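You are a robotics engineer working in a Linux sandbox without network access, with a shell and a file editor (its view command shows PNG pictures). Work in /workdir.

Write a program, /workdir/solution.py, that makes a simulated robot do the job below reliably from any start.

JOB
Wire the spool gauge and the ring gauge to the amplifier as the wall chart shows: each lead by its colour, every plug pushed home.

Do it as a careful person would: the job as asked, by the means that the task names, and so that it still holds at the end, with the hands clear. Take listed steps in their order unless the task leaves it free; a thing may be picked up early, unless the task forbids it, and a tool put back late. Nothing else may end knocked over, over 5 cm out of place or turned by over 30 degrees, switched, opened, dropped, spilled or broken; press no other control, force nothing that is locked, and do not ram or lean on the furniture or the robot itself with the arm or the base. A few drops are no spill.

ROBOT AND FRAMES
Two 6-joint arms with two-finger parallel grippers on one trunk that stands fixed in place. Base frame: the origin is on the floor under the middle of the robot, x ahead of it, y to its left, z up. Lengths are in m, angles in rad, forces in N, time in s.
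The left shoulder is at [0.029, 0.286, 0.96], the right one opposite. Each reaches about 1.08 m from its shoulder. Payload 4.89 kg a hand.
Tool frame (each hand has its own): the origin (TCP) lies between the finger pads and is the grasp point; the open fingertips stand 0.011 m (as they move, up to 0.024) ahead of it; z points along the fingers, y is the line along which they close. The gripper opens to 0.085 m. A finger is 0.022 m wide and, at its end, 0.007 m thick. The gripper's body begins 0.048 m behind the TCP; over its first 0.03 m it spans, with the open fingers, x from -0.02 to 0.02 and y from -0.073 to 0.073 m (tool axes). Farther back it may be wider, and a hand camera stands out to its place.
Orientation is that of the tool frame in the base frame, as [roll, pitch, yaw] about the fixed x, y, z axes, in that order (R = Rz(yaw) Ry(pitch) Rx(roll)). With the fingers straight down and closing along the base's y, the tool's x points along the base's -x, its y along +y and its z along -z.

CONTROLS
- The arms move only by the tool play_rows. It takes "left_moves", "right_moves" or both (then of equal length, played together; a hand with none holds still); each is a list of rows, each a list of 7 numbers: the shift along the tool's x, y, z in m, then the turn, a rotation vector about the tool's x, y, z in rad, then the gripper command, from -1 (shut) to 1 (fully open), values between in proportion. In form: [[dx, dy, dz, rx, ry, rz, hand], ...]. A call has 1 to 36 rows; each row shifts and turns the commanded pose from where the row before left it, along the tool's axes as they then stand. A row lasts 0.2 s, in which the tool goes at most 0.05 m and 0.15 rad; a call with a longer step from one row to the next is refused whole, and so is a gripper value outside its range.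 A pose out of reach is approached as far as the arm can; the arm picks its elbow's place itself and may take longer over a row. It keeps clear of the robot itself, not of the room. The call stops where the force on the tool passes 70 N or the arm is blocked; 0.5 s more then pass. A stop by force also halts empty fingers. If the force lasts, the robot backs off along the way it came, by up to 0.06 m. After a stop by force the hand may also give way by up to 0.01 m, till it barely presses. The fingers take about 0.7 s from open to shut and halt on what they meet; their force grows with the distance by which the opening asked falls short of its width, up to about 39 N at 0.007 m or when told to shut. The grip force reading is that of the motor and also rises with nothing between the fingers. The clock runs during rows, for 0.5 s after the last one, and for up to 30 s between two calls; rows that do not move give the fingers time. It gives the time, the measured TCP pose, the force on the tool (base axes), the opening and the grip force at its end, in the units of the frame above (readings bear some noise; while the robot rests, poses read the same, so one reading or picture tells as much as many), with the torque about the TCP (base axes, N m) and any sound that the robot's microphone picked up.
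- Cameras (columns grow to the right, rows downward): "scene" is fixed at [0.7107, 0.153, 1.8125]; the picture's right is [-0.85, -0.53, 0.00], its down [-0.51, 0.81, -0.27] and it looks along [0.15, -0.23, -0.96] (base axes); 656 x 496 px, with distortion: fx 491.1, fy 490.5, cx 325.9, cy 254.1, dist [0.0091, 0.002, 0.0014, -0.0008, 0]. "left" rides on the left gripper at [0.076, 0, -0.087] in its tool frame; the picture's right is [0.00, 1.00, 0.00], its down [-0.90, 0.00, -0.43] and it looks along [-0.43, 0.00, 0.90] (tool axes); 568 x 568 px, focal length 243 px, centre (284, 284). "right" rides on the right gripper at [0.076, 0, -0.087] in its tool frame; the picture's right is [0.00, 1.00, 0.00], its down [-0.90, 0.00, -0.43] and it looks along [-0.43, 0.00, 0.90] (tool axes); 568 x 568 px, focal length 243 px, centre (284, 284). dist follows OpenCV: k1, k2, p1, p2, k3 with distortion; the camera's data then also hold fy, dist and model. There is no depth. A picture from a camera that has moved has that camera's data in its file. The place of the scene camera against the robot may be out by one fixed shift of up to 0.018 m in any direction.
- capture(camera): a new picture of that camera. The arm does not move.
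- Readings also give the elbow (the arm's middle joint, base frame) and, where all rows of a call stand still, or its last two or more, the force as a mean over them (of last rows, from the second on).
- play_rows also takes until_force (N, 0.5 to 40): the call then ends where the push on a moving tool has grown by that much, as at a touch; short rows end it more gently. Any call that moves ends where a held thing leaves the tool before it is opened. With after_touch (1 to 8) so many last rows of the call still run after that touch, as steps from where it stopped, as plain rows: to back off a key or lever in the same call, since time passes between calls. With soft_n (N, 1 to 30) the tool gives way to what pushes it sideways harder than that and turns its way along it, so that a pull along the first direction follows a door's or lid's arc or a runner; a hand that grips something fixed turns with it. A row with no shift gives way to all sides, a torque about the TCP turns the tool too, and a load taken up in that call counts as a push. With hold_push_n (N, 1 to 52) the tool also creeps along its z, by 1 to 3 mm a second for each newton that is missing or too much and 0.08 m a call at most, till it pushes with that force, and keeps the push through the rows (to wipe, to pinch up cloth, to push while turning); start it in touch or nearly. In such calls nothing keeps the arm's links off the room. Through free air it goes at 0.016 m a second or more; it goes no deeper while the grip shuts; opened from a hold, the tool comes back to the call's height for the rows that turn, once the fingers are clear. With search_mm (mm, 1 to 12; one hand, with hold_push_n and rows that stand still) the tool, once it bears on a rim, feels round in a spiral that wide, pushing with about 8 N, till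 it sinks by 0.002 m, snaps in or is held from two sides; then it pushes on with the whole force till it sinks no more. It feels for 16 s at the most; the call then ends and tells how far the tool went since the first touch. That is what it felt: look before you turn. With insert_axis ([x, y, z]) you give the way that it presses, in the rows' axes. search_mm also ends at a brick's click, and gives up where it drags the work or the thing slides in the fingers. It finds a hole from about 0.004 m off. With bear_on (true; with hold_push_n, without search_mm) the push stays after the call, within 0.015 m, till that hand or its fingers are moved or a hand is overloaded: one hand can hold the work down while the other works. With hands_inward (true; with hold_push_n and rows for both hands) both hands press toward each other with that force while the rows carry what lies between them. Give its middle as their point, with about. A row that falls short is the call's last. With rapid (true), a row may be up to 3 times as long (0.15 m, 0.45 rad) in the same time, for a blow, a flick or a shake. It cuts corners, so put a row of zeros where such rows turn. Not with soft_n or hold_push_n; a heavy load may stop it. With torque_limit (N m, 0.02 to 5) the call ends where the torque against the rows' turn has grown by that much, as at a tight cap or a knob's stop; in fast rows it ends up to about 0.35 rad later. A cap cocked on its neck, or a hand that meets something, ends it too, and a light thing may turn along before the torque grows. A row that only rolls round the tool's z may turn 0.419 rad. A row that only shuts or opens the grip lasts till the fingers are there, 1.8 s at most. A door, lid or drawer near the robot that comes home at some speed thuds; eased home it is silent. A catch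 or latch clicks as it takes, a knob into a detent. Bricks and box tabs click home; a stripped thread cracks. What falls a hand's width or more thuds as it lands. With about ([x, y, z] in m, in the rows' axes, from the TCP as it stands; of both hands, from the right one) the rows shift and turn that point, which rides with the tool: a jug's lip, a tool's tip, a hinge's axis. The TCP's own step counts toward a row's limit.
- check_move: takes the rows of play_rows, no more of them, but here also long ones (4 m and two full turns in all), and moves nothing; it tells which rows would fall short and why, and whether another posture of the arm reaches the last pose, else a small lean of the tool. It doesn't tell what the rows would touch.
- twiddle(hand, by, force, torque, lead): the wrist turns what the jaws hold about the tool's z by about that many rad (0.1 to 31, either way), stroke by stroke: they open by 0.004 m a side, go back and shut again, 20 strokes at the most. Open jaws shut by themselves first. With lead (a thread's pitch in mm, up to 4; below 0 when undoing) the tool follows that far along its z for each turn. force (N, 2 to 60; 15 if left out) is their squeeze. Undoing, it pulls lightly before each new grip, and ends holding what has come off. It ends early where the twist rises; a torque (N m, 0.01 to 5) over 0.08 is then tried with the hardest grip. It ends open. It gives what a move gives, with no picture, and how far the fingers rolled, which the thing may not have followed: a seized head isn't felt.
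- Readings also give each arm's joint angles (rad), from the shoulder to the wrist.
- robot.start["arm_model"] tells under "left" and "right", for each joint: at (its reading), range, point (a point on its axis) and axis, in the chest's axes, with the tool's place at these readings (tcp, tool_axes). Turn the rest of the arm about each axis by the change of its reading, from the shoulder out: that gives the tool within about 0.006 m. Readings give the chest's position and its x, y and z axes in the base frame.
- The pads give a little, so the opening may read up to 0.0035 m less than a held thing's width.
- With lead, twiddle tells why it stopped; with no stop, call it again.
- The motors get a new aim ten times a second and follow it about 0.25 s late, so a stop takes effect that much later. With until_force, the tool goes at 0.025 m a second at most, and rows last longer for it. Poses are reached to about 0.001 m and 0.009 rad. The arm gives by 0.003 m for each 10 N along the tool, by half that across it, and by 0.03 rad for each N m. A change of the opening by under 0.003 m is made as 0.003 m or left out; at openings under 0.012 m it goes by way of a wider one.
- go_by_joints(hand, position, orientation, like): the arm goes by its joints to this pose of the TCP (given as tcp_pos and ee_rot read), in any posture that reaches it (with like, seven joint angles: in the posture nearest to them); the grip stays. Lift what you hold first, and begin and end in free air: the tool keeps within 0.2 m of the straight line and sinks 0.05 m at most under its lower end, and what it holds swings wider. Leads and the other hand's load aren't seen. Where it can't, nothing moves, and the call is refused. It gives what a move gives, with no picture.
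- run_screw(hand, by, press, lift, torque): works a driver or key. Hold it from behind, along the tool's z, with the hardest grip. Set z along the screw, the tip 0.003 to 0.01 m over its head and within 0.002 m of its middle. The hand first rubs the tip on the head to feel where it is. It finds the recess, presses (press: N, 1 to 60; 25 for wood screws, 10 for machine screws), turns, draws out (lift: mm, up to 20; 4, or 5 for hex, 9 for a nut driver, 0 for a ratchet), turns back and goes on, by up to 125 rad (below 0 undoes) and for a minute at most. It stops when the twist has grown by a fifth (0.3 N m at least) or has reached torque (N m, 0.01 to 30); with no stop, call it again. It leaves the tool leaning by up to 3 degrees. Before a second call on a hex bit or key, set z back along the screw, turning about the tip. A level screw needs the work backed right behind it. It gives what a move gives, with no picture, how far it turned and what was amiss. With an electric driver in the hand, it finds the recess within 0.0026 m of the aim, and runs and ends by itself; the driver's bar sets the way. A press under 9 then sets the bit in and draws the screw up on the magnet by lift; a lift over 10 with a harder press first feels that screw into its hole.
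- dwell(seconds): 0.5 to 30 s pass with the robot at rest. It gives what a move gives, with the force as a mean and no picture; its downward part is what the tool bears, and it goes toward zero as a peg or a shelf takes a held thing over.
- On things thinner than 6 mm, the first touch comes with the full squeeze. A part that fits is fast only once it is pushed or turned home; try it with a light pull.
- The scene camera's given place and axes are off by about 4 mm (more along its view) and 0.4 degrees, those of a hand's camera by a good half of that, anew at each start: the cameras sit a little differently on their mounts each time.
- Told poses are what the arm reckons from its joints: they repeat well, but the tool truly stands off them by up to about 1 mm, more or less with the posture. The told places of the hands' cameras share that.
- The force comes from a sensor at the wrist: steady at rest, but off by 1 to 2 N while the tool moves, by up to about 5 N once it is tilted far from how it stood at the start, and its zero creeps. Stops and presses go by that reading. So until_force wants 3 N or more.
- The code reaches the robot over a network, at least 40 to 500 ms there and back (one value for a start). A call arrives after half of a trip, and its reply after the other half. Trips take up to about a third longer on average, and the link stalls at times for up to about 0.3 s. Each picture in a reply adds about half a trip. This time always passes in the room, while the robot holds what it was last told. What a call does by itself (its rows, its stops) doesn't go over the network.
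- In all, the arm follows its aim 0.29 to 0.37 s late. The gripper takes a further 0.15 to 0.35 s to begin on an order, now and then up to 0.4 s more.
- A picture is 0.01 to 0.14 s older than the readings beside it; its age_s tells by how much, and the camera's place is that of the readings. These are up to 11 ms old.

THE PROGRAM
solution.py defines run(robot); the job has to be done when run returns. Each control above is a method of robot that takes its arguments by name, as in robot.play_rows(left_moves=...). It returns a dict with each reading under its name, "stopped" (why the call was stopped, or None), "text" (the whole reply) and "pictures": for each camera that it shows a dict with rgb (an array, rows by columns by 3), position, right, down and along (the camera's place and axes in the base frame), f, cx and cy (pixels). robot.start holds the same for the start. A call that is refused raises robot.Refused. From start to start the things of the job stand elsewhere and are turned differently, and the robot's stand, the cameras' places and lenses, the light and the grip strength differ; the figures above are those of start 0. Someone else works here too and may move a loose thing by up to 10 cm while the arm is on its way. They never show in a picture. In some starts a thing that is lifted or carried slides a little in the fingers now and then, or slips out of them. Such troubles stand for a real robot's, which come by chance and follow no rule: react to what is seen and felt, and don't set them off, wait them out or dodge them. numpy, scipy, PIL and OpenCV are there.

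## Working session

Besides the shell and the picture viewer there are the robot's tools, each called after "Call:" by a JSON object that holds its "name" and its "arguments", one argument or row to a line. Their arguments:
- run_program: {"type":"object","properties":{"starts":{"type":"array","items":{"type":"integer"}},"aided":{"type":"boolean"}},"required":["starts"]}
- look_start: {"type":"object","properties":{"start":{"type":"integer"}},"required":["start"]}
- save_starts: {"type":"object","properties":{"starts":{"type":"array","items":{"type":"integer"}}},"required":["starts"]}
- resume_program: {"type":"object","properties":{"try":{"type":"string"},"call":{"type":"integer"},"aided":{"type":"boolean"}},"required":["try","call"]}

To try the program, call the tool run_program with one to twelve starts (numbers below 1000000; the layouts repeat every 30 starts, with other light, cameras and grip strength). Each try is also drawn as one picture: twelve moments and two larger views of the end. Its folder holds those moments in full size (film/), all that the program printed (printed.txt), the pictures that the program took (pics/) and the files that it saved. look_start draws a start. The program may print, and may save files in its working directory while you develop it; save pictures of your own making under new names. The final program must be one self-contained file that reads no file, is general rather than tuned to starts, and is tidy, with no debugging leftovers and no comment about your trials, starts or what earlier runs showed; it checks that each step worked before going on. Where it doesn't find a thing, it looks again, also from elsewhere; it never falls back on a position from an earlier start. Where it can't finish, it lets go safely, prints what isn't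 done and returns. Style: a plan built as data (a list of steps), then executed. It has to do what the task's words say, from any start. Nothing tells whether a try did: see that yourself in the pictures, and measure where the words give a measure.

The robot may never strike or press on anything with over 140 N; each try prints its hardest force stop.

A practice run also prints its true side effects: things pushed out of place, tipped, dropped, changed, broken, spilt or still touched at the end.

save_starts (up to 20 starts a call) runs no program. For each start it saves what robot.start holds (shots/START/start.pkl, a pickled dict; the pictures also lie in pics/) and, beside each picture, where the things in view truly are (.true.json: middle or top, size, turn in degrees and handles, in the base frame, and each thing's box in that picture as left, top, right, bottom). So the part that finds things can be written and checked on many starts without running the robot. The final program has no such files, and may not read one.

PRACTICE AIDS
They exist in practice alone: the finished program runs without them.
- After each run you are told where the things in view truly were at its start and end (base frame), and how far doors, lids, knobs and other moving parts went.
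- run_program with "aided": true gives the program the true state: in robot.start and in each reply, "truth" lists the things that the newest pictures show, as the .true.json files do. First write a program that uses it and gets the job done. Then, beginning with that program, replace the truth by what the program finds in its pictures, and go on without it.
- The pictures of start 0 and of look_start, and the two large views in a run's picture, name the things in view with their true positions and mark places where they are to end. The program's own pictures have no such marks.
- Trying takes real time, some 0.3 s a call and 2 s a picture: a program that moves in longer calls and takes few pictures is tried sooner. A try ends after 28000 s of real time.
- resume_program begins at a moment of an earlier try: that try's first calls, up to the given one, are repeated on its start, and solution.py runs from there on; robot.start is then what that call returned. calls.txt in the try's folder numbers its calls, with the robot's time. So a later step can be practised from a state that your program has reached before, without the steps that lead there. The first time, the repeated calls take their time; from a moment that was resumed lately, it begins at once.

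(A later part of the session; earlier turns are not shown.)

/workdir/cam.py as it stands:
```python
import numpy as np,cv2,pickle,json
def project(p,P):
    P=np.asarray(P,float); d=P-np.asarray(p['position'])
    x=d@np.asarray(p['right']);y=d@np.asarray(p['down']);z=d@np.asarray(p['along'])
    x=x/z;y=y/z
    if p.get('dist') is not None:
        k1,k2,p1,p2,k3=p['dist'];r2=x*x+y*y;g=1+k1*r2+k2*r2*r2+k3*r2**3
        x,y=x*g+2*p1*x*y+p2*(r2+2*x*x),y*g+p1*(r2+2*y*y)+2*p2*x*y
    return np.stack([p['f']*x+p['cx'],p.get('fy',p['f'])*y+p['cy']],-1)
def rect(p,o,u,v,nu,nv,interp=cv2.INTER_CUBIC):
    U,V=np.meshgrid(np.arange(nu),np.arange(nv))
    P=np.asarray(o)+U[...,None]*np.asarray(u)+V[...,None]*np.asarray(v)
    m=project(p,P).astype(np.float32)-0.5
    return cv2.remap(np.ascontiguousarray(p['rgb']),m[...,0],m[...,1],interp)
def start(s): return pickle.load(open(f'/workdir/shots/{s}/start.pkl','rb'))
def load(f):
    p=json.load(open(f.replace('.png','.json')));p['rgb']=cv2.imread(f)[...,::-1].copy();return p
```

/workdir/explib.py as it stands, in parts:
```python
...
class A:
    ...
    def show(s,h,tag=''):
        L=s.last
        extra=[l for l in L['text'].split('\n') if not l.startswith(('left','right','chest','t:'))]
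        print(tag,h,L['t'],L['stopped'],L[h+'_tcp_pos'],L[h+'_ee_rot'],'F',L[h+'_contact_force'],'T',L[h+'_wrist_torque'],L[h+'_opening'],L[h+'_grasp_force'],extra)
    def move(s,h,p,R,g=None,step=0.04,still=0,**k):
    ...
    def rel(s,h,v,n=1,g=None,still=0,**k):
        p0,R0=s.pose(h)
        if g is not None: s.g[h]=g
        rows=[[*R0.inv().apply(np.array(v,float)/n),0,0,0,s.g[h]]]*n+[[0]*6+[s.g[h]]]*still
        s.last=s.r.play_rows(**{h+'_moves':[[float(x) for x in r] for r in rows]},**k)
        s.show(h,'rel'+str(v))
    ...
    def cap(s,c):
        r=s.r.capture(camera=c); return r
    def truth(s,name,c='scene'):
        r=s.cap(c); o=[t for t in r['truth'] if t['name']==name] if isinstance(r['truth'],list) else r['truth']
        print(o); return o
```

Call:
{"name": "run_program", "arguments": {
  "starts": [0],
  "aided": true
}}

```text
start 0: the program ran to its end; ended at 72 s after 59 calls; force stops 0; side effects: red probe lead a is still touched; picture: runs/006_start0/film.png
truly, at the start (base frame, m): yellow lead middle [0.664, 0.261, 0.743]; yellow plug middle [0.775, 0.254, 0.746], turned 74.0 degrees; yellow plug middle [0.762, 0.208, 0.746], turned 74.0 degrees; red lead middle [0.644, 0.103, 0.743]; red plug middle [0.751, 0.135, 0.746], turned 94.0 degrees; red plug middle [0.755, 0.087, 0.746], turned 94.0 degrees; blue lead middle [0.694, 0.015, 0.743]; blue plug middle [0.806, 0.022, 0.746], turned 81.0 degrees; blue plug middle [0.799, -0.025, 0.746], turned 81.0 degrees; white lead middle [0.628, -0.123, 0.743]; white plug middle [0.739, -0.111, 0.746], turned 84.0 degrees; white plug middle [0.734, -0.158, 0.746], turned 84.0 degrees; green lead middle [0.643, -0.283, 0.743]; green plug middle [0.744, -0.235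, 0.746], turned 103.0 degrees; green plug middle [0.755, -0.282, 0.746], turned 103.0 degrees; brass end stop middle [0.72, -0.375, 0.758], turned -90.0 degrees
truly, at the end (base frame, m): yellow lead middle [0.664, 0.261, 0.743]; yellow plug middle [0.775, 0.254, 0.746], turned 74.0 degrees; yellow plug middle [0.762, 0.208, 0.746], turned 74.0 degrees; red lead middle [0.694, 0.191, 0.751]; red plug middle [0.824, 0.218, 0.772], turned 90.0 degrees; red plug middle [0.759, 0.088, 0.746], turned 57.0 degrees; blue lead middle [0.694, 0.015, 0.743]; blue plug middle [0.806, 0.022, 0.746], turned 81.0 degrees; blue plug middle [0.799, -0.025, 0.746], turned 81.0 degrees; white lead middle [0.628, -0.123, 0.743]; white plug middle [0.739, -0.111, 0.746], turned 84.0 degrees; white plug middle [0.734, -0.158, 0.746], turned 84.0 degrees; green lead middle [0.643, -0.283, 0.743]; green plug middle [0.744, -0.235, 0.746], turned 103.0 degrees; green plug middle [0.755, -0.282, 0.746], turned 103.0 degrees; vee block middle [0.68, -0.43, 0.758], turned -90.0 degrees
57.0, 'tilt': 90, 'foot_top_z': [0.74, 0.752]}]
rel[-0.005, 0, 0] left 60.4 None [0.8139, 0.2174, 0.7944] [3.14, 0.262, -3.14] F [0.0, -0.5, 1.1] T [0.06, 0.05, 0.0] 0.0124 38.5 []
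--- 0 3
[0.8136 0.217  0.7927] left 61.4 None [0.8132, 0.2167, 0.7922] [3.14, 0.262, -3.14] F [0.4, -0.6, 0.9] T [0.09, 0.09, -0.01] 0.0124 39.2 []
[0.8136 0.217  0.7927] left 62.4 None [0.8138, 0.2173, 0.7932] [-3.134, 0.267, 3.136] F [0.0, -0.4, 1.3] T [0.08, 0.05, -0.02] 0.0124 38.9 []
rel[0.008, 0, 0] left 64.7 stopped in row 8 (left hand): the force on the tool changed by as much as was asked; the commanded pose now lies on the row's line, as far along as the tool got [0.8192, 0.2172, 0.7921] [-3.134, 0.267, 3.136] F [0.7, -0.5, 0.5] T [0.0, -0.04, -0.02] 0.0124 38.5 ["stopped in row 8 (left hand): the force on the tool changed by as much as was asked; the commanded pose now lies on the row's line, as far along as the tool got"]
[{'name': 'red plug', 'centre': [0.829, 0.217, 0.772], 'size': [0.012, 0.012, 0.046], 'yaw': 90.0, 'tilt': 90, 'foot_top_z': [0.766, 0.778]}, {'name': 'red plug', 'centre': [0.759, 0.088, 0.746], 'size': [0.012, 0.012, 0.046], 'yaw': 57.0, 'tilt': 90, 'foot_top_z': [0.74, 0.752]}]
rel[-0.005, 0, 0] left 66.1 None [0.814, 0.2174, 0.7927] [-3.134, 0.267, 3.136] F [0.1, -0.7, 1.1] T [0.08, 0.07, 0.01] 0.0124 38.5 []
--- 0 2
[0.8136 0.217  0.7917] left 67.1 None [0.8131, 0.2166, 0.7914] [3.14, 0.262, -3.14] F [0.2, -0.5, 0.9] T [0.07, 0.06, -0.01] 0.0124 38.7 []
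[0.8136 0.217  0.7917] left 68.1 None [0.8138, 0.2173, 0.7922] [3.14, 0.262, -3.14] F [0.0, -0.5, 1.1] T [0.04, 0.03, -0.02] 0.0124 38.8 []
rel[0.008, 0, 0] left 70.5 stopped in row 8 (left hand): the force on the tool changed by as much as was asked; the commanded pose now lies on the row's line, as far along as the tool got [0.8193, 0.2171, 0.7916] [3.142, 0.262, -3.14] F [1.3, -0.9, 0.8] T [0.02, 0.07, -0.02] 0.0124 39.0 ["stopped in row 8 (left hand): the force on the tool changed by as much as was asked; the commanded pose now lies on the row's line, as far along as the tool got"]
[{'name': 'red plug', 'centre': [0.829, 0.217, 0.771], 'size': [0.012, 0.012, 0.046], 'yaw': 90.0, 'tilt': 90, 'foot_top_z': [0.765, 0.778]}, {'name': 'red plug', 'centre': [0.759, 0.088, 0.746], 'size': [0.012, 0.012, 0.046], 'yaw': 57.0, 'tilt': 90, 'foot_top_z': [0.74, 0.752]}]
rel[-0.005, 0, 0] left 71.9 None [0.8142, 0.2174, 0.7923] [3.14, 0.262, -3.14] F [0.5, -0.4, 1.0] T [0.05, 0.09, -0.01] 0.0124 38.5 []
```

```bash
cd /workdir; sed -e 's/stopped in row \([0-9]*\)[^[]*\[/STOP\1 [/' runs/006_start0/printed.txt | cut -c1-175; tail -32 runs/006_start0/calls.txt | head -3
```

```text
[ 0.6 -0.4  1. ] right 2.0 None [0.5999, -0.4006, 1.0006] [3.14, 0.0, -3.14] F [0.2, -0.3, -0.4] T [0.03, 0.03, 0.01] 0.0852 0.1 []
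[0.78 0.   0.86] left 5.3 None [0.7798, 0.0001, 0.8596] [-3.14, 0.002, 3.142] F [-0.2, -0.3, 0.5] T [0.04, 0.01, 0.0] 0.0852 0.1 []
[0.8 0.  0.8] left 7.7 None [0.7998, 0.0005, 0.8007] [3.138, 0.607, 3.14] F [-0.1, -0.8, 2.7] T [0.07, 0.18, 0.08] 0.0852 0.0 []
[0.79 0.09 0.82] left 9.5 None [0.7897, 0.0898, 0.82] [-3.138, 0.267, -3.142] F [0.3, -0.5, 1.1] T [0.1, 0.06, 0.01] 0.0852 0.0 []
[0.79 0.12 0.82] left 11.9 None [0.7904, 0.1202, 0.8196] [3.141, 0.262, 2.445] F [-0.9, -0.7, 1.2] T [0.12, -0.11, 0.02] 0.0852 0.1 []
[0.79 0.05 0.82] left 15.7 None [0.7901, 0.0494, 0.8198] [3.138, 0.262, -2.354] F [1.0, -0.3, 0.4] T [0.06, 0.18, 0.03] 0.0852 0.0 []
[0.78 0.1  0.84] left 18.5 None [0.7796, 0.0997, 0.8401] [-3.14, -0.175, 3.138] F [0.1, -1.1, 0.0] T [0.19, 0.03, -0.04] 0.0852 0.0 []
[0.78 0.1  0.83] left 21.5 None [0.78, 0.1002, 0.8307] [3.14, 0.871, 3.14] F [0.0, -1.3, 3.9] T [0.1, 0.38, 0.16] 0.0852 0.1 []
[0.8  0.17 0.8 ] left 23.9 None [0.8001, 0.1693, 0.7992] [-3.14, 0.263, -3.138] F [0.0, -0.5, 1.3] T [0.08, 0.03, 0.01] 0.0852 0.1 []
[0.7416 0.1343 0.7657]
[0.7416 0.1343 0.8157] left 25.9 None [0.7417, 0.1347, 0.8166] [3.136, 0.263, -3.072] F [0.3, -0.1, 1.3] T [0.03, 0.11, -0.01] 0.03 0.0 []
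[0.7416 0.1343 0.7657] left 27.5 None [0.7414, 0.1344, 0.7655] [-3.135, 0.258, -3.07] F [0.3, -0.2, 1.8] T [0.05, 0.07, 0.02] 0.03 0.2 []
[0.7416 0.1343 0.7657] left 28.5 None [0.7413, 0.1343, 0.7656] [3.136, 0.262, -3.072] F [0.1, 0.1, 1.4] T [-0.01, 0.07, -0.01] 0.03 0.0 []
rel[0, 0, 0] left 29.9 None [0.7411, 0.1342, 0.7664] [3.136, 0.263, -3.072] F [-0.4, -0.8, 2.9] T [-0.01, -0.03, 0.0] 0.0124 38.7 []
rel[0, 0, 0.05] left 31.3 None [0.7413, 0.1345, 0.8151] [3.136, 0.262, -3.072] F [0.3, -0.3, 0.4] T [0.05, 0.07, -0.02] 0.0124 38.7 []
[0.8036 0.217  0.8197] left 32.9 None [0.804, 0.2161, 0.8199] [-3.142, 0.264, 3.138] F [-0.2, -0.2, 0.9] T [0.03, -0.01, -0.01] 0.0124 38.9 []
--- 0 -1
[0.8136 0.217  0.7887] left 33.9 None [0.8138, 0.2175, 0.7889] [-3.142, 0.264, 3.138] F [0.0, -0.6, 1.0] T [0.1, 0.04, 0.04] 0.0124 38.8 []
[0.8136 0.217  0.7887] left 34.9 None [0.8136, 0.2175, 0.7887] [-3.138, 0.258, -3.136] F [0.5, -0.7, 1.1] T [0.1, 0.1, 0.04] 0.0124 38.2 []
rel[0.008, 0, 0] left 36.9 STOP7 [0.8173, 0.2171, 0.7886] [-3.138, 0.258, -3.138] F [-0.5, -0.6, 1.2] T [0.09, 0.05, 0.0] 0.0124 39.1 ["stopped in row 7 (left hand): the force
[{'name': 'red plug', 'centre': [0.827, 0.217, 0.769], 'size': [0.012, 0.012, 0.046], 'yaw': 90.0, 'tilt': 90, 'foot_top_z': [0.762, 0.775]}, {'name': 'red plug', 'centre': [0
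rel[-0.005, 0, 0] left 38.3 None [0.8126, 0.2171, 0.7888] [-3.138, 0.258, -3.138] F [0.1, -0.9, 1.1] T [0.13, 0.06, 0.04] 0.0124 39.1 []
--- 0 0
[0.8136 0.217  0.7897] left 39.4 None [0.8135, 0.217, 0.7896] [-3.141, 0.264, -3.138] F [0.5, -0.6, 0.9] T [0.09, 0.09, 0.02] 0.0124 38.8 []
[0.8136 0.217  0.7897] left 40.4 None [0.8135, 0.217, 0.7896] [3.14, 0.265, 3.135] F [-0.1, -0.4, 0.7] T [0.06, 0.02, 0.0] 0.0124 39.1 []
rel[0.008, 0, 0] left 42.4 STOP7 [0.8174, 0.2169, 0.7891] [3.14, 0.265, 3.135] F [-0.9, -0.7, 1.0] T [0.07, -0.01, 0.0] 0.0124 38.7 ["stopped in row 7 (left hand): the force o
[{'name': 'red plug', 'centre': [0.827, 0.217, 0.769], 'size': [0.012, 0.012, 0.046], 'yaw': 89.0, 'tilt': 90, 'foot_top_z': [0.763, 0.775]}, {'name': 'red plug', 'centre': [0
rel[-0.005, 0, 0] left 43.9 None [0.813, 0.2166, 0.7891] [3.14, 0.265, 3.135] F [0.2, -0.6, 1.3] T [0.09, 0.06, 0.01] 0.0124 38.7 []
--- 0 1
[0.8136 0.217  0.7907] left 44.9 None [0.8129, 0.2169, 0.7909] [-3.138, 0.258, -3.138] F [-0.1, -0.1, 1.1] T [0.01, 0.03, -0.02] 0.0124 38.4 []
[0.8136 0.217  0.7907] left 45.9 None [0.8136, 0.2171, 0.791] [-3.141, 0.265, -3.14] F [-0.2, -0.2, 1.4] T [0.05, 0.03, -0.03] 0.0124 39.2 []
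rel[0.008, 0, 0] left 48.0 STOP8 [0.8183, 0.2172, 0.7907] [3.14, 0.265, -3.14] F [-0.2, -0.5, 0.4] T [0.05, 0.09, 0.01] 0.0124 38.8 ["stopped in row 8 (left hand): the force o
[{'name': 'red plug', 'centre': [0.828, 0.217, 0.77], 'size': [0.012, 0.012, 0.046], 'yaw': 90.0, 'tilt': 90, 'foot_top_z': [0.764, 0.777]}, {'name': 'red plug', 'centre': [0.
rel[-0.005, 0, 0] left 49.5 None [0.8136, 0.2177, 0.7908] [3.14, 0.265, -3.14] F [-0.3, -0.5, 1.3] T [0.08, 0.01, 0.0] 0.0124 38.8 []
--- 0 5
[0.8136 0.217  0.7947] left 50.5 None [0.813, 0.2172, 0.7948] [-3.138, 0.258, 3.136] F [0.1, -0.3, 0.6] T [0.04, 0.05, -0.03] 0.0124 38.3 []
[0.8136 0.217  0.7947] left 51.5 None [0.8134, 0.216, 0.7949] [3.14, 0.265, -3.138] F [-0.2, -0.3, 0.9] T [0.04, 0.02, -0.03] 0.0124 39.2 []
rel[0.008, 0, 0] left 53.5 STOP7 [0.8178, 0.2167, 0.7939] [3.14, 0.265, -3.14] F [-0.5, -0.4, 0.7] T [0.03, 0.02, 0.02] 0.0124 39.3 ["stopped in row 7 (left hand): the force o
[{'name': 'red plug', 'centre': [0.828, 0.217, 0.774], 'size': [0.012, 0.012, 0.046], 'yaw': 90.0, 'tilt': 90, 'foot_top_z': [0.768, 0.78]}, {'name': 'red plug', 'centre': [0.
rel[-0.005, 0, 0] left 54.9 None [0.8126, 0.2164, 0.7953] [3.14, 0.267, -3.14] F [0.4, 0.1, 1.3] T [0.03, 0.13, -0.02] 0.0124 39.1 []
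--- 0 4
[0.8136 0.217  0.7937] left 55.9 None [0.8133, 0.2167, 0.7928] [3.138, 0.253, -3.14] F [0.0, -0.3, 1.0] T [0.04, 0.05, 0.01] 0.0124 39.0 []
[0.8136 0.217  0.7937] left 56.9 None [0.8143, 0.2175, 0.794] [3.14, 0.265, -3.14] F [0.2, 0.0, 0.9] T [-0.02, 0.07, 0.0] 0.0124 38.9 []
rel[0.008, 0, 0] left 59.0 STOP7 [0.8184, 0.2174, 0.7935] [3.14, 0.262, -3.14] F [-0.7, -0.6, 1.6] T [0.04, 0.07, 0.01] 0.0124 38.4 ["stopped in row 7 (left hand): the force o
[{'name': 'red plug', 'centre': [0.828, 0.218, 0.773], 'size': [0.012, 0.012, 0.046], 'yaw': 90.0, 'tilt': 90, 'foot_top_z': [0.767, 0.78]}, {'name': 'red plug', 'centre': [0.
rel[-0.005, 0, 0] left 60.4 None [0.8139, 0.2174, 0.7944] [3.14, 0.262, -3.14] F [0.0, -0.5, 1.1] T [0.06, 0.05, 0.0] 0.0124 38.5 []
--- 0 3
[0.8136 0.217  0.7927] left 61.4 None [0.8132, 0.2167, 0.7922] [3.14, 0.262, -3.14] F [0.4, -0.6, 0.9] T [0.09, 0.09, -0.01] 0.0124 39.2 []
[0.8136 0.217  0.7927] left 62.4 None [0.8138, 0.2173, 0.7932] [-3.134, 0.267, 3.136] F [0.0, -0.4, 1.3] T [0.08, 0.05, -0.02] 0.0124 38.9 []
rel[0.008, 0, 0] left 64.7 STOP8 [0.8192, 0.2172, 0.7921] [-3.134, 0.267, 3.136] F [0.7, -0.5, 0.5] T [0.0, -0.04, -0.02] 0.0124 38.5 ["stopped in row 8 (left hand): the force
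[{'name': 'red plug', 'centre': [0.829, 0.217, 0.772], 'size': [0.012, 0.012, 0.046], 'yaw': 90.0, 'tilt': 90, 'foot_top_z': [0.766, 0.778]}, {'name': 'red plug', 'centre': [0
rel[-0.005, 0, 0] left 66.1 None [0.814, 0.2174, 0.7927] [-3.134, 0.267, 3.136] F [0.1, -0.7, 1.1] T [0.08, 0.07, 0.01] 0.0124 38.5 []
--- 0 2
[0.8136 0.217  0.7917] left 67.1 None [0.8131, 0.2166, 0.7914] [3.14, 0.262, -3.14] F [0.2, -0.5, 0.9] T [0.07, 0.06, -0.01] 0.0124 38.7 []
[0.8136 0.217  0.7917] left 68.1 None [0.8138, 0.2173, 0.7922] [3.14, 0.262, -3.14] F [0.0, -0.5, 1.1] T [0.04, 0.03, -0.02] 0.0124 38.8 []
rel[0.008, 0, 0] left 70.5 STOP8 [0.8193, 0.2171, 0.7916] [3.142, 0.262, -3.14] F [1.3, -0.9, 0.8] T [0.02, 0.07, -0.02] 0.0124 39.0 ["stopped in row 8 (left hand): the force 
[{'name': 'red plug', 'centre': [0.829, 0.217, 0.771], 'size': [0.012, 0.012, 0.046], 'yaw': 90.0, 'tilt': 90, 'foot_top_z': [0.765, 0.778]}, {'name': 'red plug', 'centre': [0
rel[-0.005, 0, 0] left 71.9 None [0.8142, 0.2174, 0.7923] [3.14, 0.262, -3.14] F [0.5, -0.4, 1.0] T [0.05, 0.09, -0.01] 0.0124 38.5 []
28 37.1 s capture
29 38.3 s play_rows
30 39.4 s play_rows
```

```bash
cd /workdir; sed -i "s/if not l.startswith(('left','right','chest','t:'))/if not l.startswith(('left','right','chest','t:','stopped'))/; s/L\['t'\],L\['stopped'\]/L['t'],(L['stopped'] or '')[:18]/; s/print(o); return o/print([(t['centre'],t['yaw'],t['tilt']) for t in o]); return o/" explib.py; cat explib.py > solution.py; cat >> solution.py <<'E'
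def run(robot):
    a=A(robot); h='left'
    a.rel(h,[0.004,0,0],still=2); a.cap(h)
    for i in range(20):
        a.rel(h,[0.001,0,0],still=2)
        if abs(a.last[h+'_contact_force'][0])>40: break
    a.truth('red plug',h)
    print(a.last.keys())
    for i in range(22):
        a.rel(h,[-0.001,0,0],still=2)
    a.truth('red plug',h)
E
```

```text
(no output)
```

Call:
{"name": "resume_program", "arguments": {
  "try": "runs/006_start0",
  "call": 59,
  "aided": true
}}

```text
start 0: the program ran to its end; ended at 133 s after 46 calls; force stops 0; side effects: red probe lead a is still touched; picture: runs/007_start0/film.png
truly, at the start (base frame, m): yellow lead middle [0.664, 0.261, 0.743]; yellow plug middle [0.775, 0.254, 0.746], turned 74.0 degrees; yellow plug middle [0.762, 0.208, 0.746], turned 74.0 degrees; red lead middle [0.644, 0.103, 0.743]; red plug middle [0.751, 0.135, 0.746], turned 94.0 degrees; red plug middle [0.755, 0.087, 0.746], turned 94.0 degrees; blue lead middle [0.694, 0.015, 0.743]; blue plug middle [0.806, 0.022, 0.746], turned 81.0 degrees; blue plug middle [0.799, -0.025, 0.746], turned 81.0 degrees; white lead middle [0.628, -0.123, 0.743]; white plug middle [0.739, -0.111, 0.746], turned 84.0 degrees; white plug middle [0.734, -0.158, 0.746], turned 84.0 degrees; green lead middle [0.643, -0.283, 0.743]; green plug middle [0.744, -0.235, 0.746], turned 103.0 degrees; green plug middle [0.755, -0.282, 0.746], turned 103.0 degrees; brass end stop middle [0.72, -0.375, 0.758], turned -90.0 degrees
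truly, at the end (base frame, m): yellow lead middle [0.664, 0.261, 0.743]; yellow plug middle [0.775, 0.254, 0.746], turned 74.0 degrees; yellow plug middle [0.762, 0.208, 0.746], turned 74.0 degrees; red lead middle [0.696, 0.193, 0.75]; red plug middle [0.826, 0.217, 0.772], turned 90.0 degrees; red plug middle [0.759, 0.088, 0.746], turned 55.0 degrees; blue lead middle [0.694, 0.015, 0.743]; blue plug middle [0.806, 0.022, 0.746], turned 81.0 degrees; blue plug middle [0.799, -0.025, 0.746], turned 81.0 degrees; white lead middle [0.628, -0.123, 0.743]; white plug middle [0.739, -0.111, 0.746], turned 84.0 degrees; white plug middle [0.734, -0.158, 0.746], turned 84.0 degrees; green lead middle [0.643, -0.283, 0.743]; green plug middle [0.744, -0.235, 0.746], turned 103.0 degrees; green plug middle [0.755, -0.282, 0.746], turned 103.0 degrees; vee block middle [0.68, -0.43, 0.758], turned -90.0 degrees
 0.58, 0.01] 0.0124 39.0 []
rel[-0.001, 0, 0] left 108.9  [0.8278, 0.217, 0.7918] [3.14, 0.241, 3.142] F [-18.9, 0.7, 4.1] T [0.1, 0.5, 0.0] 0.0124 39.0 []
rel[-0.001, 0, 0] left 110.5  [0.8277, 0.217, 0.7917] [3.14, 0.244, 3.141] F [-14.9, -0.2, 3.0] T [0.07, 0.47, 0.01] 0.0124 39.1 []
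rel[-0.001, 0, 0] left 111.9  [0.8277, 0.217, 0.7916] [3.14, 0.246, 3.141] F [-15.3, 0.0, 3.1] T [0.06, 0.43, 0.0] 0.0124 38.7 []
rel[-0.001, 0, 0] left 113.3  [0.8276, 0.217, 0.7916] [3.141, 0.249, -3.14] F [-11.0, -1.4, 1.9] T [0.06, 0.32, 0.0] 0.0124 39.2 []
rel[-0.001, 0, 0] left 114.7  [0.8275, 0.217, 0.7915] [3.14, 0.251, -3.14] F [-8.0, -0.2, 1.7] T [0.03, 0.31, -0.01] 0.0124 38.8 []
rel[-0.001, 0, 0] left 116.1  [0.8275, 0.217, 0.7916] [3.141, 0.255, -3.14] F [-3.6, -1.4, 0.7] T [0.04, 0.21, -0.01] 0.0124 38.2 []
rel[-0.001, 0, 0] left 117.5  [0.8274, 0.217, 0.7915] [3.14, 0.258, -3.14] F [-0.6, -0.4, 1.0] T [0.02, 0.13, -0.03] 0.0124 38.5 []
rel[-0.001, 0, 0] left 118.9  [0.8273, 0.217, 0.7914] [3.142, 0.264, -3.14] F [4.4, -1.8, 0.0] T [0.05, 0.05, 0.0] 0.0124 39.5 []
rel[-0.001, 0, 0] left 120.3  [0.8273, 0.217, 0.7914] [3.142, 0.265, -3.14] F [4.1, -1.6, 0.0] T [0.01, -0.04, -0.03] 0.0124 38.9 []
rel[-0.001, 0, 0] left 121.7  [0.8272, 0.2171, 0.7913] [-3.141, 0.267, -3.14] F [9.8, -2.9, -2.4] T [-0.03, -0.06, -0.05] 0.0124 38.6 []
rel[-0.001, 0, 0] left 123.1  [0.8271, 0.217, 0.7913] [-3.141, 0.269, -3.14] F [12.5, -2.3, -3.0] T [0.04, -0.13, -0.04] 0.0124 38.7 []
rel[-0.001, 0, 0] left 124.5  [0.827, 0.2171, 0.7912] [-3.14, 0.272, -3.141] F [16.9, -3.2, -3.8] T [0.01, -0.18, -0.07] 0.0124 38.7 []
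rel[-0.001, 0, 0] left 126.0  [0.8258, 0.2168, 0.7911] [3.142, 0.272, -3.141] F [16.0, -3.0, -3.6] T [0.0, -0.15, -0.07] 0.0124 39.1 []
rel[-0.001, 0, 0] left 127.4  [0.8249, 0.217, 0.791] [3.142, 0.271, -3.141] F [16.1, -3.0, -3.7] T [0.02, -0.1, -0.06] 0.0124 39.0 []
rel[-0.001, 0, 0] left 128.8  [0.8236, 0.217, 0.7908] [3.142, 0.272, -3.141] F [16.4, -2.8, -3.7] T [-0.01, -0.1, -0.08] 0.0124 39.0 []
rel[-0.001, 0, 0] left 130.2  [0.8179, 0.217, 0.7916] [3.14, 0.262, -3.14] F [0.1, -0.3, 1.2] T [0.06, 0.06, -0.02] 0.0124 38.4 ['heard: pop']
rel[-0.001, 0, 0] left 131.6  [0.8165, 0.2171, 0.792] [3.14, 0.262, -3.14] F [0.2, -0.4, 0.8] T [0.07, 0.06, -0.01] 0.0124 38.7 []
rel[-0.001, 0, 0] left 132.9  [0.8165, 0.2172, 0.7919] [3.14, 0.262, -3.14] F [0.0, -0.5, 0.8] T [0.09, 0.03, 0.0] 0.0124 38.4 []
[([0.826, 0.217, 0.772], 90.0, 92), ([0.759, 0.088, 0.746], 55.0, 90)]
```

```bash
cd /workdir; cut -c1-220 $(ls -d runs/*|tail -1)/printed.txt
```

```text
rel[0.004, 0, 0] left 73.3  [0.8173, 0.2175, 0.7921] [3.14, 0.262, -3.14] F [-1.0, -0.1, 1.0] T [0.04, 0.04, -0.01] 0.0124 38.9 []
rel[0.001, 0, 0] left 74.9  [0.8183, 0.2171, 0.7923] [3.14, 0.26, -3.14] F [-2.7, 0.3, 1.7] T [0.03, 0.13, 0.0] 0.0124 38.4 []
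rel[0.001, 0, 0] left 76.4  [0.8188, 0.2169, 0.7923] [3.14, 0.258, -3.138] F [-3.9, 0.6, 1.5] T [0.03, 0.15, 0.01] 0.0124 38.8 []
rel[0.001, 0, 0] left 77.8  [0.8196, 0.2169, 0.7923] [3.14, 0.256, -3.14] F [-6.3, -0.6, 1.6] T [0.08, 0.15, 0.0] 0.0124 38.9 []
rel[0.001, 0, 0] left 79.2  [0.8201, 0.2169, 0.7923] [3.14, 0.256, -3.14] F [-7.5, -0.1, 1.4] T [0.04, 0.18, -0.01] 0.0124 38.7 []
rel[0.001, 0, 0] left 80.5  [0.8205, 0.2171, 0.7925] [-3.141, 0.255, 3.142] F [-9.2, -0.9, 1.9] T [0.06, 0.22, -0.02] 0.0124 39.1 []
rel[0.001, 0, 0] left 82.0  [0.821, 0.217, 0.7924] [3.14, 0.255, -3.138] F [-12.5, 0.7, 4.1] T [0.1, 0.13, 0.03] 0.0124 38.8 []
rel[0.001, 0, 0] left 83.4  [0.8217, 0.2169, 0.7925] [3.14, 0.253, -3.14] F [-14.6, 0.0, 4.4] T [0.08, 0.18, 0.02] 0.0124 38.9 []
rel[0.001, 0, 0] left 84.9  [0.8218, 0.2169, 0.7925] [3.14, 0.251, -3.14] F [-15.6, 0.1, 4.6] T [0.05, 0.16, 0.0] 0.0124 38.8 []
rel[0.001, 0, 0] left 86.3  [0.8224, 0.2168, 0.7922] [3.14, 0.249, -3.14] F [-18.0, 1.0, 5.2] T [0.07, 0.26, 0.04] 0.0124 39.1 []
rel[0.001, 0, 0] left 87.7  [0.8227, 0.2168, 0.7923] [3.138, 0.248, -3.14] F [-19.4, 1.6, 5.5] T [0.02, 0.29, 0.03] 0.0124 38.7 []
rel[0.001, 0, 0] left 89.1  [0.8246, 0.2169, 0.7925] [3.14, 0.25, -3.14] F [-16.9, 0.0, 4.5] T [0.02, 0.21, 0.0] 0.0124 38.8 []
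rel[0.001, 0, 0] left 90.5  [0.8257, 0.2168, 0.7925] [3.14, 0.248, -3.14] F [-17.1, 1.0, 2.7] T [0.04, 0.27, 0.02] 0.0124 38.7 ['heard: snap']
rel[0.001, 0, 0] left 91.9  [0.8267, 0.2169, 0.7924] [3.14, 0.248, -3.14] F [-16.7, 1.0, 3.0] T [0.06, 0.32, 0.04] 0.0124 39.4 []
rel[0.001, 0, 0] left 93.3  [0.827, 0.2169, 0.7924] [3.138, 0.248, -3.14] F [-19.7, 1.0, 3.3] T [0.09, 0.28, 0.02] 0.0124 39.2 []
rel[0.001, 0, 0] left 94.7  [0.827, 0.217, 0.7924] [3.14, 0.248, -3.142] F [-23.1, 0.3, 3.8] T [0.08, 0.29, 0.01] 0.0124 38.2 []
rel[0.001, 0, 0] left 96.1  [0.8271, 0.2169, 0.7924] [3.138, 0.246, -3.142] F [-27.7, 1.5, 4.7] T [0.06, 0.28, 0.01] 0.0124 38.7 []
rel[0.001, 0, 0] left 97.5  [0.8271, 0.2169, 0.7924] [3.138, 0.244, 3.141] F [-27.5, 1.4, 4.7] T [0.08, 0.29, 0.03] 0.0124 38.3 []
rel[0.001, 0, 0] left 98.9  [0.8272, 0.2168, 0.7925] [3.138, 0.241, -3.142] F [-31.1, 2.6, 5.7] T [0.07, 0.35, 0.01] 0.0124 38.9 []
rel[0.001, 0, 0] left 100.3  [0.8273, 0.2168, 0.7925] [3.138, 0.237, -3.142] F [-33.2, 1.5, 6.2] T [0.07, 0.43, 0.02] 0.0124 38.7 []
rel[0.001, 0, 0] left 101.7  [0.828, 0.2169, 0.792] [3.138, 0.232, 3.141] F [-36.2, 2.3, 6.1] T [0.1, 0.61, 0.03] 0.0124 38.7 []
[([0.837, 0.217, 0.772], 90.0, 90), ([0.759, 0.088, 0.746], 56.0, 90)]
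dict_keys(['stopped', 'text', 't', 'left_tcp_pos', 'left_ee_rot', 'left_contact_force', 'left_mean force', 'left_wrist_torque', 'left_opening', 'left_grasp_force', 'left_joint angles', 'left_elbow', 'right_tcp_pos', 'rig
rel[-0.001, 0, 0] left 103.3  [0.828, 0.2169, 0.792] [3.138, 0.232, 3.141] F [-32.1, 1.5, 5.7] T [0.06, 0.73, 0.02] 0.0124 38.6 []
rel[-0.001, 0, 0] left 104.7  [0.828, 0.2169, 0.792] [3.138, 0.232, 3.141] F [-28.4, 0.1, 5.7] T [0.07, 0.68, 0.03] 0.0124 38.4 []
rel[-0.001, 0, 0] left 106.1  [0.8279, 0.2169, 0.7919] [3.138, 0.234, 3.141] F [-25.6, 1.2, 5.4] T [0.06, 0.65, 0.01] 0.0124 38.8 []
rel[-0.001, 0, 0] left 107.5  [0.8278, 0.217, 0.7918] [3.14, 0.237, 3.141] F [-21.0, -0.1, 4.6] T [0.07, 0.58, 0.01] 0.0124 39.0 []
rel[-0.001, 0, 0] left 108.9  [0.8278, 0.217, 0.7918] [3.14, 0.241, 3.142] F [-18.9, 0.7, 4.1] T [0.1, 0.5, 0.0] 0.0124 39.0 []
rel[-0.001, 0, 0] left 110.5  [0.8277, 0.217, 0.7917] [3.14, 0.244, 3.141] F [-14.9, -0.2, 3.0] T [0.07, 0.47, 0.01] 0.0124 39.1 []
rel[-0.001, 0, 0] left 111.9  [0.8277, 0.217, 0.7916] [3.14, 0.246, 3.141] F [-15.3, 0.0, 3.1] T [0.06, 0.43, 0.0] 0.0124 38.7 []
rel[-0.001, 0, 0] left 113.3  [0.8276, 0.217, 0.7916] [3.141, 0.249, -3.14] F [-11.0, -1.4, 1.9] T [0.06, 0.32, 0.0] 0.0124 39.2 []
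rel[-0.001, 0, 0] left 114.7  [0.8275, 0.217, 0.7915] [3.14, 0.251, -3.14] F [-8.0, -0.2, 1.7] T [0.03, 0.31, -0.01] 0.0124 38.8 []
rel[-0.001, 0, 0] left 116.1  [0.8275, 0.217, 0.7916] [3.141, 0.255, -3.14] F [-3.6, -1.4, 0.7] T [0.04, 0.21, -0.01] 0.0124 38.2 []
rel[-0.001, 0, 0] left 117.5  [0.8274, 0.217, 0.7915] [3.14, 0.258, -3.14] F [-0.6, -0.4, 1.0] T [0.02, 0.13, -0.03] 0.0124 38.5 []
rel[-0.001, 0, 0] left 118.9  [0.8273, 0.217, 0.7914] [3.142, 0.264, -3.14] F [4.4, -1.8, 0.0] T [0.05, 0.05, 0.0] 0.0124 39.5 []
rel[-0.001, 0, 0] left 120.3  [0.8273, 0.217, 0.7914] [3.142, 0.265, -3.14] F [4.1, -1.6, 0.0] T [0.01, -0.04, -0.03] 0.0124 38.9 []
rel[-0.001, 0, 0] left 121.7  [0.8272, 0.2171, 0.7913] [-3.141, 0.267, -3.14] F [9.8, -2.9, -2.4] T [-0.03, -0.06, -0.05] 0.0124 38.6 []
rel[-0.001, 0, 0] left 123.1  [0.8271, 0.217, 0.7913] [-3.141, 0.269, -3.14] F [12.5, -2.3, -3.0] T [0.04, -0.13, -0.04] 0.0124 38.7 []
rel[-0.001, 0, 0] left 124.5  [0.827, 0.2171, 0.7912] [-3.14, 0.272, -3.141] F [16.9, -3.2, -3.8] T [0.01, -0.18, -0.07] 0.0124 38.7 []
rel[-0.001, 0, 0] left 126.0  [0.8258, 0.2168, 0.7911] [3.142, 0.272, -3.141] F [16.0, -3.0, -3.6] T [0.0, -0.15, -0.07] 0.0124 39.1 []
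rel[-0.001, 0, 0] left 127.4  [0.8249, 0.217, 0.791] [3.142, 0.271, -3.141] F [16.1, -3.0, -3.7] T [0.02, -0.1, -0.06] 0.0124 39.0 []
rel[-0.001, 0, 0] left 128.8  [0.8236, 0.217, 0.7908] [3.142, 0.272, -3.141] F [16.4, -2.8, -3.7] T [-0.01, -0.1, -0.08] 0.0124 39.0 []
rel[-0.001, 0, 0] left 130.2  [0.8179, 0.217, 0.7916] [3.14, 0.262, -3.14] F [0.1, -0.3, 1.2] T [0.06, 0.06, -0.02] 0.0124 38.4 ['heard: pop']
rel[-0.001, 0, 0] left 131.6  [0.8165, 0.2171, 0.792] [3.14, 0.262, -3.14] F [0.2, -0.4, 0.8] T [0.07, 0.06, -0.01] 0.0124 38.7 []
rel[-0.001, 0, 0] left 132.9  [0.8165, 0.2172, 0.7919] [3.14, 0.262, -3.14] F [0.0, -0.5, 0.8] T [0.09, 0.03, 0.0] 0.0124 38.4 []
[([0.826, 0.217, 0.772], 90.0, 92), ([0.759, 0.088, 0.746], 55.0, 90)]
```

```bash
cd /workdir; python3 - <<'E'
from cam import *
import numpy as np
for s in range(0,40,3):
    d=start(s)
    print(s,[(c,d['pictures'][c]['f'],d['pictures'][c]['cx'],d['pictures'][c]['rgb'].shape,d['pictures'][c].get('dist')) for c in('left','right')], d['left_tcp_pos'],d['right_tcp_pos'],d['left_opening'])
E
cat > p_base.py <<'E'
import cv2
import numpy as np
from scipy import ndimage
from scipy.optimize import least_squares
from scipy.spatial.transform import Rotation

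UP = np.array([0.0, 0.0, 1.0])
SOCKETS = {"A": 0.262, "B": 0.220, "C": 0.178, "1": 0.084, "2": 0.042, "3": 0.0,
           "4": -0.042, "5": -0.084, "D": -0.184, "E": -0.226}
RING_RADIUS, HOLE_RADIUS = 0.0087, 0.0032

class View:
    """A picture with its camera's place, corrected by the camera's mounting error."""
    def __init__(self, picture, mount=np.zeros(6)):
        self.picture = picture
        self.rgb = np.ascontiguousarray(picture["rgb"][..., :3], dtype=np.float32)
        self.focal = picture["f"]
        self.centre = np.array([picture["cx"], picture["cy"]]) - 0.5
        self.set_mount(mount)

    def set_mount(self, mount):
        axes = np.array([self.picture[k] for k in ("right", "down", "along")], float)
        self.position = np.array(self.picture["position"], float) + mount[:3] @ axes
        self.axes = Rotation.from_rotvec(mount[3:]).as_matrix() @ axes

    def project(self, points):
        local = (np.asarray(points) - self.position) @ self.axes.T
        return local[..., :2] / np.maximum(local[..., 2:], 1e-3) * self.focal + self.centre

    def sample(self, image, points, outside=0.0):
        pixels = self.project(points).astype(np.float32)
        return cv2.remap(image, pixels, None, cv2.INTER_LINEAR,
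                         borderMode=cv2.BORDER_CONSTANT, borderValue=(outside,) * 3)

def grid(origin, rows, row_axis, columns, column_axis):
    return origin + rows[:, None, None] * row_axis + columns[None, :, None] * column_axis

def ring_template(cell):
    span = np.arange(-round(0.011 / cell), round(0.011 / cell) + 1) * cell
    radius = np.hypot(*np.meshgrid(span, span))
    inside = np.minimum(RING_RADIUS - radius, radius - HOLE_RADIUS)
    return np.clip(0.5 + inside / max(cell, 0.001), 0, 1).astype(np.float32)

def ring_scores(view, centre, left, half_width, half_height, cell):
    template = ring_template(cell)
    pad = len(template) // 2
    rows, columns = (np.arange(-round(h / cell) - pad, round(h / cell) + pad + 1) * cell for h in (half_height, half_width))
    face = view.sample(view.rgb.mean(2), grid(centre, rows, UP, columns, left))
    scores = cv2.matchTemplate(face, template, cv2.TM_CCOEFF_NORMED)
    return np.nan_to_num(scores), rows[pad:-pad], columns[pad:-pad]

def find_socket_row(view):
    cell, best = 0.0015, (0, None)
    left = np.array([0.0, 1.0, 0.0])
    for x in np.arange(0.72, 1.0, 0.004):
        scores, heights, places = ring_scores(view, np.array([x, 0, 0.775]), left, 0.55, 0.04, cell)
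        scores = cv2.dilate(np.clip(scores, 0, 1) ** 2, np.ones((2, 2)))
        total = np.mean([ndimage.shift(scores, (0, -round(y / cell)), order=0) for y in SOCKETS.values()], 0)
        row, column = np.unravel_index(total.argmax(), total.shape)
        if total.max() > best[0]:
            best = (total.max(), np.array([x, places[column], heights[row], 0.0]))
    return best

def peak_offset(a, b, c):
    return 0.5 * (a - c) / min(a - 2 * b + c, -1e-9)

def find_ring(view, guess, left, reach):
    cell = 0.0004
    scores, heights, places = ring_scores(view, guess, left, reach, reach, cell)
    row, column = np.unravel_index(scores.argmax(), scores.shape)
    if not (0 < row < len(heights) - 1 and 0 < column < len(places) - 1):
        return None, 0
    height = heights[row] + cell * peak_offset(*scores[row - 1:row + 2, column])
    place = places[column] + cell * peak_offset(*scores[row, column - 1:column + 2])
    return view.project(guess + height * UP + place * left), scores.max()
E
python3 - <<'E'
from p_base import *
from cam import load
import glob,time
np.set_printoptions(precision=4,suppress=True,linewidth=200)
fs=sorted(glob.glob('runs/006_start0/pics/*left.png'))[1:9]+sorted(glob.glob('runs/004_start0/pics/*left.png'))[1:]
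V=[View(load(f)) for f in fs]
for v in V[:2]+V[8:10]:
    t=time.time();print(find_socket_row(v),time.time()-t)
O=[]
L=np.array([0,1.,0])
for v in V:
    o=[]
    for k,(n,y) in enumerate(SOCKETS.items()):
        px,sc=find_ring(v,np.array([0.85,-0.045+y,0.772]),L,0.008)
        o.append(round(float(sc),2))
        if sc>0.85: O.append((v,k,px))
    print(o)
def res(x):
    for v in V: v.set_mount(x[30:36])
    P=x[:30].reshape(10,3)
    return np.r_[np.concatenate([(v.project(P[k])-px)/0.3 for v,k,px in O]),x[30:36]/([.003]*3+[.005]*3),(P-P0).ravel()/0.02]
P0=np.array([[0.85,-0.045+y,0.772] for y in SOCKETS.values()])
s=least_squares(res,np.r_[P0.ravel(),np.zeros(6)],x_scale=1e-3)
print(s.x[:30].reshape(10,3),s.x[30:],s.fun.std())
for v in V: print(np.array([v.project(s.x[3*k:3*k+3])-px for w,k,px in O if w is v]).T.round(1).tolist())
E
```

```text
0 [('left', 242.8, 284.0, (568, 568, 3), None), ('right', 242.8, 284.0, (568, 568, 3), None)] [0.5344, 0.1725, 1.1387] [0.5241, -0.198, 1.0614] 0.0852
3 [('left', 242.8, 284.0, (568, 568, 3), None), ('right', 242.8, 284.0, (568, 568, 3), None)] [0.4953, 0.3736, 1.0767] [0.5892, -0.1089, 1.0658] 0.0852
6 [('left', 242.8, 284.0, (568, 568, 3), None), ('right', 242.8, 284.0, (568, 568, 3), None)] [0.5753, 0.228, 1.0556] [0.5155, -0.2199, 1.1355] 0.0852
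9 [('left', 242.8, 284.0, (568, 568, 3), None), ('right', 242.8, 284.0, (568, 568, 3), None)] [0.6364, 0.3229, 1.0488] [0.5434, -0.137, 1.1023] 0.0851
12 [('left', 242.8, 284.0, (568, 568, 3), None), ('right', 242.8, 284.0, (568, 568, 3), None)] [0.5289, 0.1858, 1.0754] [0.6249, -0.2683, 1.0412] 0.0851
15 [('left', 242.8, 284.0, (568, 568, 3), None), ('right', 242.8, 284.0, (568, 568, 3), None)] [0.5065, 0.2394, 1.1044] [0.6023, -0.2965, 1.0489] 0.0851
18 [('left', 242.8, 284.0, (568, 568, 3), None), ('right', 242.8, 284.0, (568, 568, 3), None)] [0.5361, 0.1648, 1.136] [0.6342, -0.2507, 1.1019] 0.0853
21 [('left', 242.8, 284.0, (568, 568, 3), None), ('right', 242.8, 284.0, (568, 568, 3), None)] [0.5277, 0.189, 1.0521] [0.6391, -0.3275, 1.0549] 0.0853
24 [('left', 242.8, 284.0, (568, 568, 3), None), ('right', 242.8, 284.0, (568, 568, 3), None)] [0.543, 0.1393, 1.1215] [0.4875, -0.2767, 1.1298] 0.0853
27 [('left', 242.8, 284.0, (568, 568, 3), None), ('right', 242.8, 284.0, (568, 568, 3), None)] [0.5629, 0.2946, 1.0542] [0.5913, -0.2647, 1.1076] 0.0853
30 [('left', 242.8, 284.0, (568, 568, 3), None), ('right', 242.8, 284.0, (568, 568, 3), None)] [0.5246, 0.1975, 1.1311] [0.6374, -0.345, 1.0909] 0.0853
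33 [('left', 242.8, 284.0, (568, 568, 3), None), ('right', 242.8, 284.0, (568, 568, 3), None)] [0.5612, 0.296, 1.1141] [0.5509, -0.102, 1.1197] 0.0852
36 [('left', 242.8, 284.0, (568, 568, 3), None), ('right', 242.8, 284.0, (568, 568, 3), None)] [0.6414, 0.2392, 1.0744] [0.623, -0.244, 1.1124] 0.0851
39 [('left', 242.8, 284.0, (568, 568, 3), None), ('right', 242.8, 284.0, (568, 568, 3), None)] [0.549, 0.2671, 1.1235] [0.5331, -0.1735, 1.1332] 0.0851
(np.float32(0.66550905), array([ 0.852, -0.045, -0.003,  0.   ])) 0.7152726650238037
(np.float32(0.58746374), array([ 0.852, -0.045, -0.003,  0.   ])) 0.7179651260375977
(np.float32(0.67227477), array([ 0.852, -0.045, -0.003,  0.   ])) 0.7237956523895264
(np.float32(0.71684015), array([ 0.852 , -0.0435, -0.003 ,  0.    ])) 0.7088532447814941
[0.94, 0.96, 0.97, 0.96, 0.97, 0.96, 0.0, 0.96, 0.95, 0.07]
[0.0, 0.95, 0.96, 0.97, 0.95, 0.97, 0.91, 0.96, 0.0, 0.0]
[0.96, 0.0, 0.97, 0.97, 0.0, 0.97, 0.96, 0.55, 0.0, 0.0]
[0.96, 0.97, 0.97, 0.96, 0.96, 0.96, 0.3, 0.0, 0.0, 0.0]
[0.93, 0.96, 0.97, 0.98, 0.97, 0.97, 0.3, 0.0, 0.0, 0.0]
[0.0, 0.66, 0.97, 0.96, 0.0, 0.96, 0.95, 0.51, 0.0, 0.0]
[0.95, 0.97, 0.97, 0.97, 0.97, 0.96, 0.96, 0.43, 0.0, 0.0]
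[0.97, 0.97, 0.97, 0.96, 0.96, 0.0, 0.0, 0.0, 0.0, 0.0]
[0.95, 0.92, 0.1, 0.95, 0.95, 0.95, 0.95, 0.0, 0.95, 0.94]
[0.95, 0.97, 0.69, 0.96, 0.97, 0.97, 0.74, 0.64, 0.95, 0.96]
[0.0, 0.96, 0.96, 0.97, 0.97, 0.97, 0.49, 0.96, 0.0, 0.0]
[0.97, 0.96, 0.61, 0.96, 0.72, 0.0, 0.0, 0.0, 0.0, 0.0]
[0.0, 0.35, 0.97, 0.94, 0.0, 0.0, 0.0, 0.0, 0.0, 0.0]
[0.0, 0.48, 0.98, 0.27, 0.96, 0.97, 0.91, 0.0, 0.0, 0.0]
[[ 0.8508  0.217   0.7718]
 [ 0.8507  0.175   0.7719]
 [ 0.8507  0.1329  0.7719]
 [ 0.8508  0.0389  0.7719]
 [ 0.8511 -0.0032  0.7717]
 [ 0.851  -0.0454  0.7718]
 [ 0.8512 -0.0876  0.7716]
 [ 0.851  -0.1295  0.7718]
 [ 0.8511 -0.2285  0.772 ]
 [ 0.8515 -0.273   0.7718]] [-0.0006 -0.0011 -0.0022  0.0004 -0.0002  0.0023] 0.49203394270605355
[[0.1, 0.2, 0.1, 0.1, 0.0, -0.1, -0.0, -0.1], [0.0, -0.0, -0.1, -0.1, 0.0, 0.1, -0.0, 0.1]]
[[-0.4, -0.4, -0.2, -0.2, -0.1, 0.1, 0.0], [0.0, -0.0, 0.0, -0.1, -0.1, -0.0, 0.0]]
[[0.1, 0.2, 0.2, 0.2, 0.3], [0.1, 0.1, 0.1, 0.2, 0.1]]
[[-0.1, -0.1, -0.2, -0.2, -0.0, -0.1], [0.2, 0.2, 0.1, 0.2, 0.1, 0.2]]
[[0.0, 0.2, 0.1, 0.1, 0.1, 0.1], [0.2, 0.3, 0.2, 0.2, 0.1, 0.1]]
[[0.1, -0.0, -0.2, -0.2], [-0.1, -0.1, -0.0, -0.0]]
[[-0.1, 0.1, 0.1, 0.1, 0.2, 0.1, 0.2], [-0.3, -0.2, -0.3, -0.2, -0.3, -0.3, -0.4]]
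[[-0.0, -0.1, -0.2, -0.4, -0.2], [0.3, 0.2, 0.1, 0.2, 0.2]]
[[0.3, 0.1, 0.1, 0.1, 0.0, -0.1, -0.0, -0.0], [-0.1, -0.1, -0.2, -0.1, -0.1, -0.1, -0.1, -0.0]]
[[-0.1, 0.0, -0.0, -0.0, -0.0, 0.1, 0.0], [-0.2, -0.1, -0.2, -0.2, -0.2, -0.0, 0.0]]
[[0.1, 0.0, -0.0, -0.1, -0.1, -0.0], [0.1, 0.0, 0.1, -0.0, -0.0, -0.0]]
[[0.0, 0.1, 0.1], [-0.4, -0.4, -0.2]]
[[0.2, 0.2], [-0.2, 0.0]]
[[-0.0, 0.1, 0.0, -0.4], [0.2, 0.1, 0.2, 0.3]]
```

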